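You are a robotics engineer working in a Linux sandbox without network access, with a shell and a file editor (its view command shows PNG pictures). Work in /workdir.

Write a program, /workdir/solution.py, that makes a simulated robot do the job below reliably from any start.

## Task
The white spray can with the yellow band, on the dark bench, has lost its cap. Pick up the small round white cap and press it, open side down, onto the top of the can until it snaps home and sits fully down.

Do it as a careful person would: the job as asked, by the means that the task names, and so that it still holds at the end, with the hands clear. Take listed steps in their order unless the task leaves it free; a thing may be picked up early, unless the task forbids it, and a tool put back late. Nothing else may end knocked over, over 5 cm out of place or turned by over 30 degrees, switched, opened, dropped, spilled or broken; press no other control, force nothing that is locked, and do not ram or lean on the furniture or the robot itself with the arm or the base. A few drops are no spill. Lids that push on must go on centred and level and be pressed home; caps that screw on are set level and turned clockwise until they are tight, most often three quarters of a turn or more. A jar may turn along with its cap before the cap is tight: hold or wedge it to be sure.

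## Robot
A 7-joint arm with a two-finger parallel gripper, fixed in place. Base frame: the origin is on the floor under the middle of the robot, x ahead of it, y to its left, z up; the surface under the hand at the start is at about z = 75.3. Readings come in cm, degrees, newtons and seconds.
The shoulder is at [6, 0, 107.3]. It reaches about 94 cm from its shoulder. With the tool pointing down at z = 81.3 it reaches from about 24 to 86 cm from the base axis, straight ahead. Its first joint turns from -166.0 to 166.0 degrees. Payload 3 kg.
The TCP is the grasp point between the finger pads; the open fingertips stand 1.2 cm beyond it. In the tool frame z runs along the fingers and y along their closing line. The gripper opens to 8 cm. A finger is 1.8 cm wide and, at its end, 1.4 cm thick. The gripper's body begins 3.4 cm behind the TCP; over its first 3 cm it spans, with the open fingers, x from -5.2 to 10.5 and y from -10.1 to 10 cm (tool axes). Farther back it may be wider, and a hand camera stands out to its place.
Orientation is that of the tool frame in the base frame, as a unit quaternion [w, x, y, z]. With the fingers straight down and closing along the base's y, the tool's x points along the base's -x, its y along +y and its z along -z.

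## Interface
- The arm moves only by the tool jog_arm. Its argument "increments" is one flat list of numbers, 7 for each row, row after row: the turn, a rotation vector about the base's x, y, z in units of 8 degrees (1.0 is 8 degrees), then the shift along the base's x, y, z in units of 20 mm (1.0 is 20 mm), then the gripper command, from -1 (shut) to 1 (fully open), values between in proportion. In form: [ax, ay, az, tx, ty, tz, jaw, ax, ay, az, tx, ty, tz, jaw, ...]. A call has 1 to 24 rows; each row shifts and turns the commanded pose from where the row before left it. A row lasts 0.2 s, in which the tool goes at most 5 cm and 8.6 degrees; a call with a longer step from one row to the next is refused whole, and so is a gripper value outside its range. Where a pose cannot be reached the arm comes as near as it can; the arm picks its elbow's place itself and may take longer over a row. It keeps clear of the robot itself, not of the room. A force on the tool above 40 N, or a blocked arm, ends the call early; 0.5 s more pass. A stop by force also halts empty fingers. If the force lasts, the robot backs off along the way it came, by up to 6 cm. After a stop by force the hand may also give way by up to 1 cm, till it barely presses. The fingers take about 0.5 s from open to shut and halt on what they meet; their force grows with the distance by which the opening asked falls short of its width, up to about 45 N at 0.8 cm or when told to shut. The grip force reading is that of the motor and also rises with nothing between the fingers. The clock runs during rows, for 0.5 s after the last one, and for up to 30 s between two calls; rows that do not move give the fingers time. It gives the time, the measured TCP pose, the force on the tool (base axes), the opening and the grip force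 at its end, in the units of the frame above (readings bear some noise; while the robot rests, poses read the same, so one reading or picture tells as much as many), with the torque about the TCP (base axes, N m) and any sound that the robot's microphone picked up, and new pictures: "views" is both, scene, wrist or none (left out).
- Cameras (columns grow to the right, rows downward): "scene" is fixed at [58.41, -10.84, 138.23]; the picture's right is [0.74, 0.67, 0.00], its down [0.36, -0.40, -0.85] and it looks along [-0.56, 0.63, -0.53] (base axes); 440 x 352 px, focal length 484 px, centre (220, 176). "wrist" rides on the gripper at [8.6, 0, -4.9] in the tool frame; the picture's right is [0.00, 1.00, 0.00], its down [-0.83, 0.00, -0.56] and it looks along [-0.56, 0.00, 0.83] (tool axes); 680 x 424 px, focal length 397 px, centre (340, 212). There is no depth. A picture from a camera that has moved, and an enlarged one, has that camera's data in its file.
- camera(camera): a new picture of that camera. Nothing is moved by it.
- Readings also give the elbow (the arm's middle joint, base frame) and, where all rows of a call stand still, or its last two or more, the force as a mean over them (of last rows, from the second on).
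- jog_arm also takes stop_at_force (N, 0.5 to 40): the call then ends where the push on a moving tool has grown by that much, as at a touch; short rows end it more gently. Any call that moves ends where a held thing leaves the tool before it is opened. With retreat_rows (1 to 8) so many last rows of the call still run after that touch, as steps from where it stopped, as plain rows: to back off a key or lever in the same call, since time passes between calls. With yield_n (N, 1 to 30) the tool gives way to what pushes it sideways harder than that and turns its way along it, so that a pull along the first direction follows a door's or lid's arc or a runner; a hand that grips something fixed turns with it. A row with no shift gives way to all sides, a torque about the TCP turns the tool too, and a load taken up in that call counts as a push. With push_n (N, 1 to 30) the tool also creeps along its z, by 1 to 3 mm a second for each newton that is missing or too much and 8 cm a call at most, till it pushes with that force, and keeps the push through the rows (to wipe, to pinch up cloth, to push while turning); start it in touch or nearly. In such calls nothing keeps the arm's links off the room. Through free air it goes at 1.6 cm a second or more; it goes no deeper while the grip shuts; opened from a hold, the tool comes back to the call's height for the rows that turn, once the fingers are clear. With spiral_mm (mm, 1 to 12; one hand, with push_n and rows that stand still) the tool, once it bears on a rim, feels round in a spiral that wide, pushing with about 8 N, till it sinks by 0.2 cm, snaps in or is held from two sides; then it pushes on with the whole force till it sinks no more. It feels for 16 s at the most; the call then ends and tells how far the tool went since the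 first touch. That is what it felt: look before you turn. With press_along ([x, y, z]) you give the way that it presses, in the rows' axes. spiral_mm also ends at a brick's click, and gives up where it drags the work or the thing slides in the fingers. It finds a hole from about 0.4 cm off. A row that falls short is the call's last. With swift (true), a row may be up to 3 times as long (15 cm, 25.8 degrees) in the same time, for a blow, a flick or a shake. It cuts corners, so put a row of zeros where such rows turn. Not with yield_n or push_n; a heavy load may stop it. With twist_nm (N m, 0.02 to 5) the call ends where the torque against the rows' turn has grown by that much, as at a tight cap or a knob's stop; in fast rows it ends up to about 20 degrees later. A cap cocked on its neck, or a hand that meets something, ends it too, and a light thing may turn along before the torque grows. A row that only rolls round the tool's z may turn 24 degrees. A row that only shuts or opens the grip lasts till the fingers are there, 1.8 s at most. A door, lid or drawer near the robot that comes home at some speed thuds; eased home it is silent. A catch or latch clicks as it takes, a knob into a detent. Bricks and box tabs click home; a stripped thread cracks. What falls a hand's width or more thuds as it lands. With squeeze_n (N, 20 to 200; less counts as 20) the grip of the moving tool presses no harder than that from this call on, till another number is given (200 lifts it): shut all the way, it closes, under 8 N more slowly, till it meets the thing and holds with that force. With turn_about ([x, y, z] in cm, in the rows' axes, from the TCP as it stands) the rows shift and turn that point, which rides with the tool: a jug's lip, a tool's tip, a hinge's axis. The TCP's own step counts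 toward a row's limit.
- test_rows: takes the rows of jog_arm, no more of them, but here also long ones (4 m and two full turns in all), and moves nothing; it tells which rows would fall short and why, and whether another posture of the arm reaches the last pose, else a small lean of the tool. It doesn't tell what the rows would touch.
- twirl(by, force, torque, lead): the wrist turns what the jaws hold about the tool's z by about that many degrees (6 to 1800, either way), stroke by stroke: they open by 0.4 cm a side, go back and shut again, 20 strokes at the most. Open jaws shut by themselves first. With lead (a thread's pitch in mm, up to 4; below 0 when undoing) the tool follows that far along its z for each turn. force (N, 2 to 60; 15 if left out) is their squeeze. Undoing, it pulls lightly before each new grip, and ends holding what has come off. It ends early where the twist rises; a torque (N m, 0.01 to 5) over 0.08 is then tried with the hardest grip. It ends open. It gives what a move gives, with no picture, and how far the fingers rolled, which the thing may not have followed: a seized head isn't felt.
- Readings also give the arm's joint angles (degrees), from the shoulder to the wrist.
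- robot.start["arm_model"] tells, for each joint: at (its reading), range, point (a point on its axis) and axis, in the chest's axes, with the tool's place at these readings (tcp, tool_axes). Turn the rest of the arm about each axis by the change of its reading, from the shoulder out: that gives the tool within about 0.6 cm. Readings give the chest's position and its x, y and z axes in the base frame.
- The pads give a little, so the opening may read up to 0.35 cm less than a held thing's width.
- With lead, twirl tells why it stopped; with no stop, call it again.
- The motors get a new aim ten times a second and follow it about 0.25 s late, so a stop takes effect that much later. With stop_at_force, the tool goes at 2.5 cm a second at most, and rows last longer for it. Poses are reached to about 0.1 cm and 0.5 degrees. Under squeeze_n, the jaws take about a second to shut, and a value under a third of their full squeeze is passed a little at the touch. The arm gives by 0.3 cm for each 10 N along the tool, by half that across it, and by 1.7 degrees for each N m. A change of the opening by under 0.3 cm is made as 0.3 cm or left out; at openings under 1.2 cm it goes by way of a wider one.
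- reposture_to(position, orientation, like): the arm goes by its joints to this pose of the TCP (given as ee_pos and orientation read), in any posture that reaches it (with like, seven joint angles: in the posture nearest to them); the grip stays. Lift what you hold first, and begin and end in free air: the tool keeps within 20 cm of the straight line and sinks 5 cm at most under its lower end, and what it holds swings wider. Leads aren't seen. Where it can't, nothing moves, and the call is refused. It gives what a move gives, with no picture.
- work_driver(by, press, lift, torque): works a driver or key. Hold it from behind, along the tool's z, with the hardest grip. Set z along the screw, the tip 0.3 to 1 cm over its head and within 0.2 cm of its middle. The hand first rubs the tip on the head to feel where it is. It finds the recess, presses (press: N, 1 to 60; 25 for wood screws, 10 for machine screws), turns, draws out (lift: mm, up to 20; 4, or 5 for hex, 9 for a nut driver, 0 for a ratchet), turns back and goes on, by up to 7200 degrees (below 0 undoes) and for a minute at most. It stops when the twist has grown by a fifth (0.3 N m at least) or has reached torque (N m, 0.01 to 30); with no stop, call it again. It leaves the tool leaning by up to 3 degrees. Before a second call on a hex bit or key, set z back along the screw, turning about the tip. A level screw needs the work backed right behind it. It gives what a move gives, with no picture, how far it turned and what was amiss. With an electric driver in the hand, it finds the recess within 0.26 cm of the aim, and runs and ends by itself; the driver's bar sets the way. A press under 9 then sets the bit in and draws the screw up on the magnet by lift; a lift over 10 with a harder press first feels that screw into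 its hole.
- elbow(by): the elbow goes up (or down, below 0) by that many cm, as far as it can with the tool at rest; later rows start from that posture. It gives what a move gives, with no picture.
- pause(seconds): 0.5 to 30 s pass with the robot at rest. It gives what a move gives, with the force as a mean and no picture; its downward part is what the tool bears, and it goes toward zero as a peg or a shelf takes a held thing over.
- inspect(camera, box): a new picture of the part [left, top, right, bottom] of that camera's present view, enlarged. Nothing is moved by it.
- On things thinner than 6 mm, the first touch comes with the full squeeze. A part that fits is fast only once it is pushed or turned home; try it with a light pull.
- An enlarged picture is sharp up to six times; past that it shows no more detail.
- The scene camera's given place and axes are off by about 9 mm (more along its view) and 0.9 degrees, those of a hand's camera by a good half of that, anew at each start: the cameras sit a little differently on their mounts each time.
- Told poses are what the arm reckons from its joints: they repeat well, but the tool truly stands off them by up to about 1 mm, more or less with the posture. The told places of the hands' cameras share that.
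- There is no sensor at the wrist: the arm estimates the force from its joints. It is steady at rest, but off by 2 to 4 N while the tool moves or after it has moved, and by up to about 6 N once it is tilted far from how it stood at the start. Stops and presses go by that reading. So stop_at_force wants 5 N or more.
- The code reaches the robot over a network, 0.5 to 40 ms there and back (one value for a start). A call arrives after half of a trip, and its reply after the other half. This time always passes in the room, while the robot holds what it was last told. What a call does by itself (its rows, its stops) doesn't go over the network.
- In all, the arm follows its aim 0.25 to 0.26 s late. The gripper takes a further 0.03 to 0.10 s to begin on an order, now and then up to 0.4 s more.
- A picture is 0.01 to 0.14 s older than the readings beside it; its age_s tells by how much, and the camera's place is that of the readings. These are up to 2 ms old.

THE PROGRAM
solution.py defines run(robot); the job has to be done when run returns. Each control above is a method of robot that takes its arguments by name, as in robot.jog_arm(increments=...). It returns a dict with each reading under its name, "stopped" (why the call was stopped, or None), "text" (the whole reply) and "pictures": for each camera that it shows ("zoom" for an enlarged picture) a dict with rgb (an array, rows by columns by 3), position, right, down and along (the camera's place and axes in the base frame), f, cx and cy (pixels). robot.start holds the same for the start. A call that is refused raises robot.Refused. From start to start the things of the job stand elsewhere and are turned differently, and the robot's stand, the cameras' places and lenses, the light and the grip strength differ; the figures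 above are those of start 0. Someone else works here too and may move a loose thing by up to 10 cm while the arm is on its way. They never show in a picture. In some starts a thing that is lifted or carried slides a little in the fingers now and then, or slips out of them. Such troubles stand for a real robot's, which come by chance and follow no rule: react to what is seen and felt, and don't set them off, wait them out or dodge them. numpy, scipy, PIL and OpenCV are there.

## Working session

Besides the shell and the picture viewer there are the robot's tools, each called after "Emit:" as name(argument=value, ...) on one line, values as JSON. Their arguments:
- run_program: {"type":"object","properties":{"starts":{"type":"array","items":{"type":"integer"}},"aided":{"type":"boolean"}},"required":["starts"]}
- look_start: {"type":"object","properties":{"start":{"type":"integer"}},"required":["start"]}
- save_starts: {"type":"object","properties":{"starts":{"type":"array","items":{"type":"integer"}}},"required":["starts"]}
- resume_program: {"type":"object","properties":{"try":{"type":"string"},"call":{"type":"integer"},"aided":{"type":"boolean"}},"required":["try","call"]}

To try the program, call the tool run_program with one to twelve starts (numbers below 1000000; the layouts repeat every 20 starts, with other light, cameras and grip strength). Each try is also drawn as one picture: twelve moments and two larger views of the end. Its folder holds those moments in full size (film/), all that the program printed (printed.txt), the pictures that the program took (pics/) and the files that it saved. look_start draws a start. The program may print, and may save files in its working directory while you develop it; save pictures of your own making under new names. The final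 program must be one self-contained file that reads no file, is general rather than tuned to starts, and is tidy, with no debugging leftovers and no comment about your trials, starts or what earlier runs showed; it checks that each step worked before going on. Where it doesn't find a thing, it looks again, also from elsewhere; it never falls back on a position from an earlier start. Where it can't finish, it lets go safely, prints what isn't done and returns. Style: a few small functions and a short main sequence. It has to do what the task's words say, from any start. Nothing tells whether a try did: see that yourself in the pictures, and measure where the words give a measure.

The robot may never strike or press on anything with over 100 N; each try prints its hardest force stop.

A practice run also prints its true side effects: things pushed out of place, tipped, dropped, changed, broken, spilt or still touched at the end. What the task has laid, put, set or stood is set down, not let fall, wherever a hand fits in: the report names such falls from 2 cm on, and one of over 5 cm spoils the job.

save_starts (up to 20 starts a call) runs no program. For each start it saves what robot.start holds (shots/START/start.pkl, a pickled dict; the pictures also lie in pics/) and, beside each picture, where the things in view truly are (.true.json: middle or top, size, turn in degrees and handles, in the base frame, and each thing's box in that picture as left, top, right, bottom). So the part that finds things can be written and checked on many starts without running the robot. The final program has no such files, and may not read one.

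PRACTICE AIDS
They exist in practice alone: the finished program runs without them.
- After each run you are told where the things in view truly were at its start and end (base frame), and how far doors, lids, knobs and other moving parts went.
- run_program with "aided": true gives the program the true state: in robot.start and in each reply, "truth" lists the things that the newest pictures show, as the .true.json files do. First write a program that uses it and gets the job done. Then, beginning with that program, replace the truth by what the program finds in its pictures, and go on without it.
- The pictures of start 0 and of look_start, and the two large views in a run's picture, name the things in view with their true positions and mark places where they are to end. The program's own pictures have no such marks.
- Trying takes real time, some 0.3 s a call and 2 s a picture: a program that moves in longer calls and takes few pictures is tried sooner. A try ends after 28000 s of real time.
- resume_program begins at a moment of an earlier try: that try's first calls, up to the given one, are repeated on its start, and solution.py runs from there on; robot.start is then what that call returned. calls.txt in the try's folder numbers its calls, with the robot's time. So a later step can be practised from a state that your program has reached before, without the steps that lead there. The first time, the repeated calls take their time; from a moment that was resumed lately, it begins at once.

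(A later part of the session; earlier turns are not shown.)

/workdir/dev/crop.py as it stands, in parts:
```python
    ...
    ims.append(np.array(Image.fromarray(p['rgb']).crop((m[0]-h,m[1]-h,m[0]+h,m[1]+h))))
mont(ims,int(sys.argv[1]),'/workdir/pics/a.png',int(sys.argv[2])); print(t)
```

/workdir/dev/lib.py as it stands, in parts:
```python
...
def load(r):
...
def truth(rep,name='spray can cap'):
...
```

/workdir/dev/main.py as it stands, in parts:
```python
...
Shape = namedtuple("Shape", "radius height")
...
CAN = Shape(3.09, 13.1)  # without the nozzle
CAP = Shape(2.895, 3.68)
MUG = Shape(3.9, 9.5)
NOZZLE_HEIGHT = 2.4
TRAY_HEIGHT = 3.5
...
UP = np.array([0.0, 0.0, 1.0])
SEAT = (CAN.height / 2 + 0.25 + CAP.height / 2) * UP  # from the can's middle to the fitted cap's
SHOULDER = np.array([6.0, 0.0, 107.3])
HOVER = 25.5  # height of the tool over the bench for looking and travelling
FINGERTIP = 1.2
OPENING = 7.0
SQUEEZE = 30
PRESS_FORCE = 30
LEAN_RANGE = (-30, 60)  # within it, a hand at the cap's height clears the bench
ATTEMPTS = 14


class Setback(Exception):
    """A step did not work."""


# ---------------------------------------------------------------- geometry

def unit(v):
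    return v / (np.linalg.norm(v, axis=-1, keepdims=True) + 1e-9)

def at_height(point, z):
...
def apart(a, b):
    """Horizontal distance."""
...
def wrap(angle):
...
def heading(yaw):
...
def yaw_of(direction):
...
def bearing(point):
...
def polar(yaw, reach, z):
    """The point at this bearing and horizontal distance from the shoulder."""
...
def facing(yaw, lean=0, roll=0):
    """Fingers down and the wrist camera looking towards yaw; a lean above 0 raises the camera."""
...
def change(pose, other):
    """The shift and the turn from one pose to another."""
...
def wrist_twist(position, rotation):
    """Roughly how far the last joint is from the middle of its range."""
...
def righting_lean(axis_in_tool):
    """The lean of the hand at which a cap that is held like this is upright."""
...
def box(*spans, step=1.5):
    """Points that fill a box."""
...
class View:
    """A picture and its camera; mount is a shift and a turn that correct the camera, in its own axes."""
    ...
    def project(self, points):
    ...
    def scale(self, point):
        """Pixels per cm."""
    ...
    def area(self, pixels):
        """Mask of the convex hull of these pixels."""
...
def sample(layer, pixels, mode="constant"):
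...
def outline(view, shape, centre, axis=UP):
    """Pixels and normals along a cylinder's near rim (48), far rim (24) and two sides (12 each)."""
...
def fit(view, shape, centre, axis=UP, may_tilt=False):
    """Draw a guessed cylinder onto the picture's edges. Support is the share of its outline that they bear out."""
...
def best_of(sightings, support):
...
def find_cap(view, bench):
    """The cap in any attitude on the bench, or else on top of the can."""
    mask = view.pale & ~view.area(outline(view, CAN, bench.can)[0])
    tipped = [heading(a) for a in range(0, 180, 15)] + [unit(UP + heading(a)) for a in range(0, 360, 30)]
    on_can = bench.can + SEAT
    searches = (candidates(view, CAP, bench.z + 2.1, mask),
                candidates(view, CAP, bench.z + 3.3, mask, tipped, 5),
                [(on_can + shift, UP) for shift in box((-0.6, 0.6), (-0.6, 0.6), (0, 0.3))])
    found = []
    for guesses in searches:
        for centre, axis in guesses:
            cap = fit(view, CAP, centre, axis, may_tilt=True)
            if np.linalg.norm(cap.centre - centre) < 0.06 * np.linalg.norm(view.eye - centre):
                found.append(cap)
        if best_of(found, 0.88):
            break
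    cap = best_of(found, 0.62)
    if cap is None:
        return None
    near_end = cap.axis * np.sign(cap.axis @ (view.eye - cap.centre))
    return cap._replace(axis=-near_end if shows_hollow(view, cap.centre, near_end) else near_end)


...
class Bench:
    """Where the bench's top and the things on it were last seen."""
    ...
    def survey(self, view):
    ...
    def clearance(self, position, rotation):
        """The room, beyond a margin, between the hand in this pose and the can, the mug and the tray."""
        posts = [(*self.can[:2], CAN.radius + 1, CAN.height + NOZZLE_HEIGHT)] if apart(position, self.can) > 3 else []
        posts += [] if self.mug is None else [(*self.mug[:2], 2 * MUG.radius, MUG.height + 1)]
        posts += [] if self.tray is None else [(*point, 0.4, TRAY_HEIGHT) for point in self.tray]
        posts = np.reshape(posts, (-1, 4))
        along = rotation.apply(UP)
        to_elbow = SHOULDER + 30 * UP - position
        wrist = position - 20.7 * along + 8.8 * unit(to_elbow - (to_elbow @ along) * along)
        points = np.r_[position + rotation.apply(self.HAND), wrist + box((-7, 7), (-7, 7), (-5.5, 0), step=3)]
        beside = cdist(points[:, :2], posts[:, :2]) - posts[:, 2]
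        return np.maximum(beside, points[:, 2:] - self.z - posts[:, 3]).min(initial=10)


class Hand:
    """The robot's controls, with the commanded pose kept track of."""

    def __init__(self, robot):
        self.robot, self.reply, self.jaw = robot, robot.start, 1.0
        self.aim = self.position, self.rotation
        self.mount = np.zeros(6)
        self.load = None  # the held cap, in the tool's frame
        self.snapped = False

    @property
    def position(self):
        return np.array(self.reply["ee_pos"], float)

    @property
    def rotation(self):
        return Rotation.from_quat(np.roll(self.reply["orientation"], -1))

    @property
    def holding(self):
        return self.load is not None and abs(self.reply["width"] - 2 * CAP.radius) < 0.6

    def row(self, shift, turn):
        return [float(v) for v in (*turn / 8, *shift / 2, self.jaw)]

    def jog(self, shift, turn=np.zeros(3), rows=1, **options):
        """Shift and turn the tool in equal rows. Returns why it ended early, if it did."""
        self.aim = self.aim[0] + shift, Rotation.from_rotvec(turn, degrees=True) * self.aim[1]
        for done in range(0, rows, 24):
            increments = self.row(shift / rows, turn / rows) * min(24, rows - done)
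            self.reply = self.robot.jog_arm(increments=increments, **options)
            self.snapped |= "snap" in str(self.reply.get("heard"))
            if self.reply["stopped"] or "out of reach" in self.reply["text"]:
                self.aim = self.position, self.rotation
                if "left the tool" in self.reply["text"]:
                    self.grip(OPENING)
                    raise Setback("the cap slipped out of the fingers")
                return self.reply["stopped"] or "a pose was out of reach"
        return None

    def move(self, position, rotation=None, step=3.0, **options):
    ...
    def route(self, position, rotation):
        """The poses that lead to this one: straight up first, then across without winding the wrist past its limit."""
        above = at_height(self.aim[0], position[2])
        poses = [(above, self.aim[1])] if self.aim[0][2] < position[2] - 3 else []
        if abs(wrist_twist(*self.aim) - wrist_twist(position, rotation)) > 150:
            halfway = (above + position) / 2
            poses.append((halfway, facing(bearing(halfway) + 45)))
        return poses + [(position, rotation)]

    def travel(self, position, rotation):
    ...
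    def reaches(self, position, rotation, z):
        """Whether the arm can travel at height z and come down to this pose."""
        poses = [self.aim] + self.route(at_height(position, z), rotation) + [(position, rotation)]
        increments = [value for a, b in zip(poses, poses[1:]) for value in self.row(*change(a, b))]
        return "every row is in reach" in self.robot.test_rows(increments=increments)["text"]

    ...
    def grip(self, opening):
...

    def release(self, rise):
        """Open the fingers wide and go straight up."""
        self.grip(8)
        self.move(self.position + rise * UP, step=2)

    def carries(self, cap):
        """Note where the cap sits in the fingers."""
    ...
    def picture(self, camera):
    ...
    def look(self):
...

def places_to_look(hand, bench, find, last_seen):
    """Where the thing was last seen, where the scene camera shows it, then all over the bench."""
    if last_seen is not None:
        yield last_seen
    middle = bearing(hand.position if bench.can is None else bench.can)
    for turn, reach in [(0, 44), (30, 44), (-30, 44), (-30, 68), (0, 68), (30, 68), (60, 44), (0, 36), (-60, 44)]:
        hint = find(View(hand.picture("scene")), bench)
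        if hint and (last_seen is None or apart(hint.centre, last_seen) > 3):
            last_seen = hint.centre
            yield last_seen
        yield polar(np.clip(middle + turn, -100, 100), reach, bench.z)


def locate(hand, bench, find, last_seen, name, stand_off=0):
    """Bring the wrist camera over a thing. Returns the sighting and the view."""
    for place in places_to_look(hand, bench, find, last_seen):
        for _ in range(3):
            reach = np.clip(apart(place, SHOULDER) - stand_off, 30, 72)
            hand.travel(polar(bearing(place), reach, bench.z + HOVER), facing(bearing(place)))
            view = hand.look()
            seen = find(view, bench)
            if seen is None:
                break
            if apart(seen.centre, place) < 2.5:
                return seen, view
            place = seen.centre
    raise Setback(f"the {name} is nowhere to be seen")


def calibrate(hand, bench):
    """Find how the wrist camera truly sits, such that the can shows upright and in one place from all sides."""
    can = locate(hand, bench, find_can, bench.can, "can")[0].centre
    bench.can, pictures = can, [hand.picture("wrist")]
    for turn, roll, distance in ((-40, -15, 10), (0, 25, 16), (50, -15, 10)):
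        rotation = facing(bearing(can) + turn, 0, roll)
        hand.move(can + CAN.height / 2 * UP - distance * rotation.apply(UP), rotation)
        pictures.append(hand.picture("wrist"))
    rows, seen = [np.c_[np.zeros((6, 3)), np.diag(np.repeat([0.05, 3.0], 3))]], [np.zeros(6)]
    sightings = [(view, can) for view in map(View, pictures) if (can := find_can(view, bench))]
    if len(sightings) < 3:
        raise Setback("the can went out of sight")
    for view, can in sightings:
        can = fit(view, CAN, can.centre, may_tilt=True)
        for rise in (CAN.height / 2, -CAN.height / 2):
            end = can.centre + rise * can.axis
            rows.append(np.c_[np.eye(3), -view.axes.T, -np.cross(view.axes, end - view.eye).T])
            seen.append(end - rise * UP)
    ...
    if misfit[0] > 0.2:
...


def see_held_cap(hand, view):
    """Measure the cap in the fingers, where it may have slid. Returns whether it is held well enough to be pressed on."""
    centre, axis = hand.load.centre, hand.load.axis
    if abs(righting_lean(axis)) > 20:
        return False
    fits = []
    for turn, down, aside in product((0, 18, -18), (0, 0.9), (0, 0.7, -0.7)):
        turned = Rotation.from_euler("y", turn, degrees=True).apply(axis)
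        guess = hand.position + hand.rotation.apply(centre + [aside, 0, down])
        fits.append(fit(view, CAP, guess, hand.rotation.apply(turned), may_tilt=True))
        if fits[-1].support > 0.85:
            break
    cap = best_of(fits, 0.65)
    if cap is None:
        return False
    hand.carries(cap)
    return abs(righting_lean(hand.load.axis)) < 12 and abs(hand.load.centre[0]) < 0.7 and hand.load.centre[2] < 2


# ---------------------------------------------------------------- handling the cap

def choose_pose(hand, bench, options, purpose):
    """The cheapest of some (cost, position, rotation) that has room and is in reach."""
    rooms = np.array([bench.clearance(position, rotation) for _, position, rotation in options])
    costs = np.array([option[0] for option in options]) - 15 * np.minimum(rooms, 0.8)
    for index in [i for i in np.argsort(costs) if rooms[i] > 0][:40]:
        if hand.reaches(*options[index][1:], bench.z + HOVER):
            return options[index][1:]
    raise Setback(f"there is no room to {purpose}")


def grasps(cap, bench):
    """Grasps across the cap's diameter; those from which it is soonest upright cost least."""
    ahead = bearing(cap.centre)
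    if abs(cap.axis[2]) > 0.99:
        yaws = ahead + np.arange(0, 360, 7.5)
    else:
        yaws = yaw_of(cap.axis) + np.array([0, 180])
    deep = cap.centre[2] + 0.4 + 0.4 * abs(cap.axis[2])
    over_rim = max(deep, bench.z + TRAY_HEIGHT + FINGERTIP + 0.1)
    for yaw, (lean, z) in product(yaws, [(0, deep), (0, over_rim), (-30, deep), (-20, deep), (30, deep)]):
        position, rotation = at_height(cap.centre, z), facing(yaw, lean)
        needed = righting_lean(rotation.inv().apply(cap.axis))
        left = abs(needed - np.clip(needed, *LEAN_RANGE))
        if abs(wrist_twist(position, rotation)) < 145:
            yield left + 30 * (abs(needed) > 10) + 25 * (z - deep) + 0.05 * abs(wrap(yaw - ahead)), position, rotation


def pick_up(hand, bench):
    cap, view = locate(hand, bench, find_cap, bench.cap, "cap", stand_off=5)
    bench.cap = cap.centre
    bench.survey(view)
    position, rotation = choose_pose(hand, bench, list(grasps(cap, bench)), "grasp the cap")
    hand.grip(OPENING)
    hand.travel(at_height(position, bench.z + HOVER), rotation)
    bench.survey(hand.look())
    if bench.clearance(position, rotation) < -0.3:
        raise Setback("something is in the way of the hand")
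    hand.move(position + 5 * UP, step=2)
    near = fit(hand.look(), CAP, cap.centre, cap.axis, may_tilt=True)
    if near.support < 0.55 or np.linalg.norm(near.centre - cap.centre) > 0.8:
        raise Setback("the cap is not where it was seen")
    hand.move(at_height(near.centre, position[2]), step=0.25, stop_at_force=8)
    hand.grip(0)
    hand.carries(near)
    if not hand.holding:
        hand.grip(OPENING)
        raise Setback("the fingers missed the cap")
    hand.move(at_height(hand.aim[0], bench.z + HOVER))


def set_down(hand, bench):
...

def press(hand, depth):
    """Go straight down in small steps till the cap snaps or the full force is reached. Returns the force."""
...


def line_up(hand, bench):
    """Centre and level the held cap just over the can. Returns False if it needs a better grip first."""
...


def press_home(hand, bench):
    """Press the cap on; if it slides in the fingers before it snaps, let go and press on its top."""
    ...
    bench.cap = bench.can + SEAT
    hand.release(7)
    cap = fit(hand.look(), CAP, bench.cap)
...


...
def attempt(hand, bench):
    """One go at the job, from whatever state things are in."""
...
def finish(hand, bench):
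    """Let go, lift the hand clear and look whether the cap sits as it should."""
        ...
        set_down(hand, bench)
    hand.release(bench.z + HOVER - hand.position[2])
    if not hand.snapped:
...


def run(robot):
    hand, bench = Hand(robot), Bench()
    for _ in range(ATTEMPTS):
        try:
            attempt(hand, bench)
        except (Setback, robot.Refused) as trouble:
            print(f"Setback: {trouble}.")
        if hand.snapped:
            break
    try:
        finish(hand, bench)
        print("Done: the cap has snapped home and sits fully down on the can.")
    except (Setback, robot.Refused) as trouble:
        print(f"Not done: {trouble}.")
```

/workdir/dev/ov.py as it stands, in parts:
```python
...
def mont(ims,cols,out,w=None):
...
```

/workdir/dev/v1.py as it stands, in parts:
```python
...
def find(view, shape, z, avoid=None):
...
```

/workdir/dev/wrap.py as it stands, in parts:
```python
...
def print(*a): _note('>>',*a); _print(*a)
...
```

```bash
cd /workdir && cp dev/main.py dev/main_v3.py && python3 - <<'EOF'
s=open('dev/main.py').read()
def rep(a,b,n=1):
    global s
    assert s.count(a)==n,(s.count(a),a)
    s=s.replace(a,b)
def between(a,b,new):
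    global s
    i=s.index(a); j=s.index(b,i) if b else len(s)
    s=s[:i]+new+s[j:]
rep('''HOVER = 25.5  # height of the tool over the bench for looking and travelling
''','''HOVER = 25.5  # height of the tool over the bench for looking and travelling
LOW = 9.5  # the same for carrying the cap over the tray's rim
GAP = NOZZLE_HEIGHT + 1.5  # the cap is lined up this far over its seat
''')
rep('''ATTEMPTS = 14
''','''ATTEMPTS = 30
PATIENCE = 6  # setbacks other than slips
''')
rep('''    """A step did not work."""
''','''    """A step did not work."""


class Slip(Setback):
    """The cap has left the fingers."""
''')
rep('''    tipped = [heading(a) for a in range(0, 180, 15)] + [unit(UP + heading(a)) for a in range(0, 360, 30)]
''','''    if bench.mug is not None:
        mask &= ~view.area(outline(view, MUG, bench.mug)[0])
    tipped = [heading(a) for a in range(0, 180, 18)]
    tipped += [unit(heading(a) + rise * UP) for rise, step in ((0.6, 24), (1.7, 40)) for a in range(0, 360, step)]
''')
rep("cap = best_of(found, 0.62)","cap = best_of(found, 0.65)")
rep('''        posts = [(*self.can[:2], CAN.radius + 1, CAN.height + NOZZLE_HEIGHT)] if apart(position, self.can) > 3 else []
''','''        on_can = np.linalg.norm(position - self.can - SEAT) < 3
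        posts = [] if on_can else [(*self.can[:2], CAN.radius + 0.8, CAN.height + NOZZLE_HEIGHT)]
''')
rep('''raise Setback("the cap slipped out of the fingers")''','''raise Slip("the cap slipped out of the fingers")''')
rep("position[2] - 3 else []","position[2] - 0.5 else []")
rep('''        """Whether the arm can travel at height z and come down to this pose."""
        poses = [self.aim] + self.route(at_height(position, z), rotation) + [(position, rotation)]
''','''        """Whether the arm can travel at height z and come down to this pose, with a little to spare."""
        poses = [self.aim] + self.route(at_height(position, z), rotation) + [(position - 3 * UP, rotation)]
''')
between('def places_to_look','def calibrate','''def places_to_look(hand, bench, find, last_seen):
    """Where the thing was last seen, where the scene camera shows it, then all over the bench."""
    if last_seen is not None:
        yield last_seen
    middle = bearing(hand.position if last_seen is None else last_seen)
    for turn, reach in [(0, 38), (-30, 38), (-25, 60), (0, 72), (25, 60), (30, 38), (55, 44), (0, 52), (-55, 44)]:
        hint = find(View(hand.picture("scene")), bench)
        if hint and (last_seen is None or apart(hint.centre, last_seen) > 3):
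            last_seen = hint.centre
            yield last_seen
        yield polar(np.clip(middle + turn, -100, 100), reach, bench.z)


def locate(hand, bench, find, last_seen, name, stand_off=0):
    """Bring the wrist camera over a thing. Returns the sighting and the view."""
    for place in places_to_look(hand, bench, find, last_seen):
        for _ in range(3):
            reach = np.clip(apart(place, SHOULDER) - stand_off, 32, 72)
            pose = polar(bearing(place), reach, bench.z + HOVER), facing(bearing(place))
            if not hand.reaches(*pose, bench.z + HOVER):
                break
            hand.travel(*pose)
            view = hand.look()
            seen = find(view, bench)
            if seen is None:
                break
            if apart(seen.centre, place) < 2.5:
                return seen, view
            place = seen.centre
    raise Setback(f"the {name} is nowhere to be seen")


''')
between('def see_held_cap','def grasps','''def see_held_cap(hand, view):
    """Measure the cap in the fingers, where it may have slid. Returns whether it could be made out."""
    fits = []
    for turn, down, aside in product((0, 18, -18), (0, 0.9), (0, 0.7, -0.7)):
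        axis = Rotation.from_euler("y", turn, degrees=True).apply(hand.load.axis)
        centre = hand.position + hand.rotation.apply(hand.load.centre + [aside, 0, down])
        fits.append(fit(view, CAP, centre, hand.rotation.apply(axis), may_tilt=True))
        if fits[-1].support > 0.85:
            break
    cap = best_of(fits, 0.65)
    if cap:
        hand.carries(cap)
    return cap is not None


def see_loose_cap(hand, bench):
    """Find the cap and what stands round it; look at a tipped cap again, from where one of its ends shows best."""
    cap, view = locate(hand, bench, find_cap, bench.cap, "cap", stand_off=5)
    bench.cap = cap.centre
    bench.survey(view)
    if abs(cap.axis[2]) < 0.9:
        options = []
        for turn in range(-90, 181, 15):
            yaw = bearing(cap.centre) + turn
            pose = at_height(cap.centre - 9 * heading(yaw), bench.z + HOVER), facing(yaw)
            options.append((abs(turn) - 1000 * abs(cap.axis @ unit(1.5 * UP - heading(yaw))), [pose]))
        hand.travel(*choose_pose(hand, bench, options, "look at the cap"))
        cap = find_cap(hand.look(), bench)
        if cap is None or apart(cap.centre, bench.cap) > 3:
            raise Setback("the cap is not where it was seen")
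    return cap


# ---------------------------------------------------------------- handling the cap

def choose_pose(hand, bench, options, purpose, ample=0.8):
    """Of options (cost, poses), the first pose of the cheapest one whose poses all have room and are in reach."""
    ranked = []
    for cost, poses in options:
        room = min(bench.clearance(*pose) for pose in poses)
        if room > 0 and all(abs(wrist_twist(*pose)) < 145 for pose in poses):
            ranked.append((cost - 15 * min(room, ample) + 40 * hand.failures_at(poses[0]), poses))
    for _, poses in sorted(ranked, key=lambda option: option[0])[:60]:
        if all(hand.reaches(*pose, bench.z + HOVER) for pose in poses):
            hand.chosen = poses[0]
            return poses[0]
    raise Setback(f"there is no room to {purpose}")


''')
between('def grasps','def press(','''def grasps(cap, bench):
    """Grasps across the cap's diameter; those from which it is soonest upright cost least."""
    ahead = bearing(cap.centre)
    if abs(cap.axis[2]) > 0.99:
        yaws = ahead + np.arange(0, 360, 7.5)
    else:
        yaws = yaw_of(cap.axis) + np.array([0, 12, -12, 180, 192, 168])
    deep = cap.centre[2] + 0.4 + 0.4 * abs(cap.axis[2])
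    over_rim = max(deep, bench.z + TRAY_HEIGHT + FINGERTIP + 0.1)
    for yaw, (lean, z) in product(yaws, [(0, deep), (0, over_rim), (-30, deep), (-20, deep), (30, deep)]):
        rotation = facing(yaw, lean)
        axis = rotation.inv().apply(cap.axis)
        needed = righting_lean(axis)
        turning = abs(needed - np.clip(needed, *LEAN_RANGE)) + 80 * (abs(needed) > 10) + 200 * abs(axis[1])
        yield turning + 25 * (z - deep) + 0.05 * abs(wrap(yaw - ahead)), [(at_height(cap.centre, z), rotation)]


def grasp(hand, bench):
    cap = see_loose_cap(hand, bench)
    position, rotation = choose_pose(hand, bench, grasps(cap, bench), "grasp the cap")
    hand.grip(OPENING)
    hand.travel(at_height(position, bench.z + HOVER - 5), rotation)
    hand.move(position + 5 * UP, step=1, stop_at_force=10)
    near = fit(hand.look(), CAP, cap.centre, cap.axis, may_tilt=True)
    if near.support < 0.55 or np.linalg.norm(near.centre - cap.centre) > 0.8:
        raise Setback("the cap is not where it was seen")
    hand.move(at_height(near.centre, position[2]), step=0.25, stop_at_force=8)
    hand.grip(0)
    closing = hand.rotation.apply([0, 1, 0])
    hand.carries(near._replace(axis=unit(near.axis - (near.axis @ closing) * closing)))
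    if not hand.holding:
        hand.grip(OPENING)
        raise Setback("the fingers missed the cap")


def resting_places(load, bench):
    """Poses that rest the held cap between the things on the bench, each with the grasp that would follow."""
    needed = righting_lean(load.axis)
    lean = np.clip(needed, *LEAN_RANGE)
    if not (abs(needed - lean) < 35 or abs(abs(needed - lean) - 90) < 15):
        lean = np.clip((needed + 45) % 90 - 45, *LEAN_RANGE)
    tilt = wrap(needed - lean)
    height = abs(heading(tilt)) @ [CAP.height / 2, CAP.radius, 0]
    tray = bench.cap if bench.tray is None else at_height(bench.tray.mean(axis=0), 0)
    middle = bearing((tray + (bench.can if bench.mug is None else bench.mug)) / 2)
    for reach, aside, turn in product(range(38, 57, 3), range(-12, 13, 3), range(-90, 91, 30)):
        spot, yaw = polar(middle, reach, bench.z + height) + aside * heading(middle + 90), middle + turn
        release = spot - facing(yaw, lean).apply(load.centre), facing(yaw, lean)
        regrasp = spot + 0.5 * UP, facing(yaw + 180 * (-135 < tilt < -45), -25 * (abs(tilt) > 45))
        yield abs(aside) + abs(reach - 46) + abs(turn) / 10 + apart(spot, bench.cap) / 2, [release, regrasp]


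def set_down(hand, bench):
    """Stand the held cap on a free part of the bench, as near to upright as the hand can turn it."""
    position, rotation = choose_pose(hand, bench, resting_places(hand.load, bench), "set the cap down", ample=3)
    low_way = [hand.aim] + hand.route(at_height(position, bench.z + LOW), rotation)
    hand.travel(at_height(position, bench.z + (LOW if bench.is_clear(low_way) else HOVER - 4)), rotation)
    hand.move(position + 1.5 * UP, step=1, stop_at_force=10)
    if not hand.jog(-2.7 * UP, rows=18, stop_at_force=6):
        raise Setback("there is nothing under the cap to set it on")
    bench.cap = hand.position + rotation.apply(hand.load.centre)
    hand.release(bench.z + HOVER)


def over_can(hand, bench):
    """The pose in which the held cap is level and centred, clear of the nozzle."""
    rotation = Rotation.from_rotvec(np.cross(hand.aim[1].apply(hand.load.axis), UP)) * hand.aim[1]
    return bench.can + SEAT + GAP * UP - rotation.apply(hand.load.centre), rotation


def line_up(hand, bench):
    """Bring the held cap to 1 cm over its seat, by sight. Returns False if it needs a better grip first."""
    if not hand.holds_upright:
        return False
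    hand.move(at_height(hand.aim[0], over_can(hand, bench)[0][2]))
    for _ in range(6):
        view = hand.look()
        if not (see_held_cap(hand, view) and hand.holds_upright):
            return False
        if apart(hand.position, bench.can) < 2:
            can = fit(view, CAN, bench.can)
            bench.can = (can if can.support > 0.6 else locate(hand, bench, find_can, bench.can, "can")[0]).centre
        position, rotation = over_can(hand, bench)
        shift, turn = change(hand.aim, (position, rotation))
        if np.linalg.norm(shift) < 0.3 and np.linalg.norm(turn) < 3:
            hand.move(position - (GAP - 1) * UP, rotation, step=0.5, stop_at_force=8)
            return True
        hand.travel(position, rotation)
    raise Setback("the cap could not be centred over the can")


''')
i=s.index('def line_up',s.index('def press(')); j=s.index('def press_home'); s=s[:i]+s[j:]
rep("hand.release(7)","hand.release(hand.position[2] + 7)")
rep("hand.release(bench.z + HOVER - hand.position[2])","hand.release(bench.z + HOVER)")
rep('''    def release(self, rise):
        """Open the fingers wide and go straight up."""
        self.grip(8)
        self.move(self.position + rise * UP, step=2)
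''','''    def release(self, z):
        """Open the fingers wide and go straight up to this height."""
        self.grip(8)
        self.move(at_height(self.position, z))
''')
rep("        pick_up(hand, bench)","        grasp(hand, bench)")
rep('''        self.snapped = False

''','''        self.snapped = False
        self.chosen, self.failed = None, []  # the pose last chosen, and those that ended in a setback

''')
rep('''    def row(self''','''    @property
    def holds_upright(self):
        return self.holding and abs(righting_lean(self.load.axis)) < 15 and abs(self.load.centre[0]) < 1

    def failures_at(self, pose):
        changes = [change(pose, failed) for failed in self.failed if failed]
        return sum(np.linalg.norm(shift) < 2 and np.linalg.norm(turn) < 9 for shift, turn in changes)

    def row(self''')
rep('''.min(initial=10)
''','''.min(initial=10)

    def is_clear(self, poses):
        """Whether the hand has room all along the way through these poses."""
        for a, b in zip(poses, poses[1:]):
            shift, turn = change(a, b)
            for part in np.linspace(0.1, 1, 10):
                if self.clearance(a[0] + part * shift, Rotation.from_rotvec(part * turn, degrees=True) * a[1]) < 0:
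                    return False
        return True
''')
between('def run(robot)','','''def run(robot):
    hand, bench = Hand(robot), Bench()
    for _ in range(ATTEMPTS):
        try:
            attempt(hand, bench)
        except (Setback, robot.Refused) as trouble:
            print(f"Setback: {trouble}.")
            if not isinstance(trouble, Slip):
                hand.failed.append(hand.chosen)
        if hand.snapped or len(hand.failed) == PATIENCE:
            break
    try:
        finish(hand, bench)
        print("Done: the cap has snapped home and sits fully down on the can.")
    except (Setback, robot.Refused) as trouble:
        print(f"Not done: {trouble}.")
''')
open('dev/main.py','w').write(s)
EOF
cat > dev/h1.py <<'EOF'
from lib import *
def job(r):
    L,tr,mount,b=load(r); out=[]
    if b is None: return out
    for i,(n,k,rep) in enumerate(L):
        if n=='camera' and k['camera']=='wrist' and (t:=truth(rep)) and 20<t['tilt']<160 and t['centre'][2]<b.z+6:
            v=M.View(rep['pictures']['wrist'],mount); c=np.array(t['centre']); a=np.radians(t['tilt'])
            s=M.best_of([M.fit(v,M.CAP,c,M.unit(M.heading(y)*np.sin(a)+abs(np.cos(a))*M.UP),True) for y in range(0,360 if abs(t['tilt']-90)>5 else 180,20)],.8)
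            if s is None or np.linalg.norm(v.eye-c)>38: continue
            e=s.axis*np.sign(s.axis@(v.eye-s.centre)); vis=e@M.unit(v.eye-s.centre-1.84*e)
            if vis>.25 and not any(np.linalg.norm(o[4]-s.centre)<.5 and np.linalg.norm(np.array(o[2]['position'])-rep['pictures']['wrist']['position'])<3 for o in out): out.append((r[-12:],i,rep['pictures']['wrist'],mount,s.centre,e,vis))
    return out
if __name__=='__main__':
    D=[d for a in sys.argv[1:] for d in sorted(glob.glob(f'/workdir/runs/{a}_*'))]
    S=sum(Pool(2).map(job,D),[]); pickle.dump(S,open('/workdir/dev/ends.pkl','wb')); print(len(S))
EOF
cat > dev/h2.py <<'EOF'
from lib import *
S=pickle.load(open('/workdir/dev/ends.pkl','rb')); ims=[]
def feats(v,c,e):
    ac=np.linalg.svd([e])[2][1:]; disc=M.box((-1,1),(-1,1),step=.05); disc=disc[np.linalg.norm(disc,axis=1)<.85]@ac*2.895
    px=v.project(c+1.84*e+disc); t=M.sample(v.value,px,'nearest')[M.sample(v.yellow,px)==0]
    top=np.percentile(v.value[v.area(M.outline(v,M.Shape(2.8,3.5),c,e)[0])],95)
    return np.ptp(np.percentile(t,[8,97]))/np.median(t),np.percentile(t,25)/top,np.median(t)/top
R=[]
for r,i,p,m,c,e,vis in S:
    v=M.View(p,m)
    if np.linalg.norm(v.eye-c)<20 and len(sys.argv)>1: continue
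    f=feats(v,c,e); mm=v.project(c); h=4.6*v.scale(c)
    im=np.array(Image.fromarray(p['rgb']).crop((mm[0]-h,mm[1]-h,mm[0]+h,mm[1]+h)).resize((170,170),Image.LANCZOS))
    cv2.putText(im,' '.join(f'{x:.2f}' for x in f),(2,14),0,.5,(0,255,0),1); R.append((f[1],im))
mont([x[1] for x in sorted(R,key=lambda x:x[0])],10,'/workdir/pics/a.png')
EOF
cd dev && python3 h1.py 019 && python3 h2.py
```

```text
23
```

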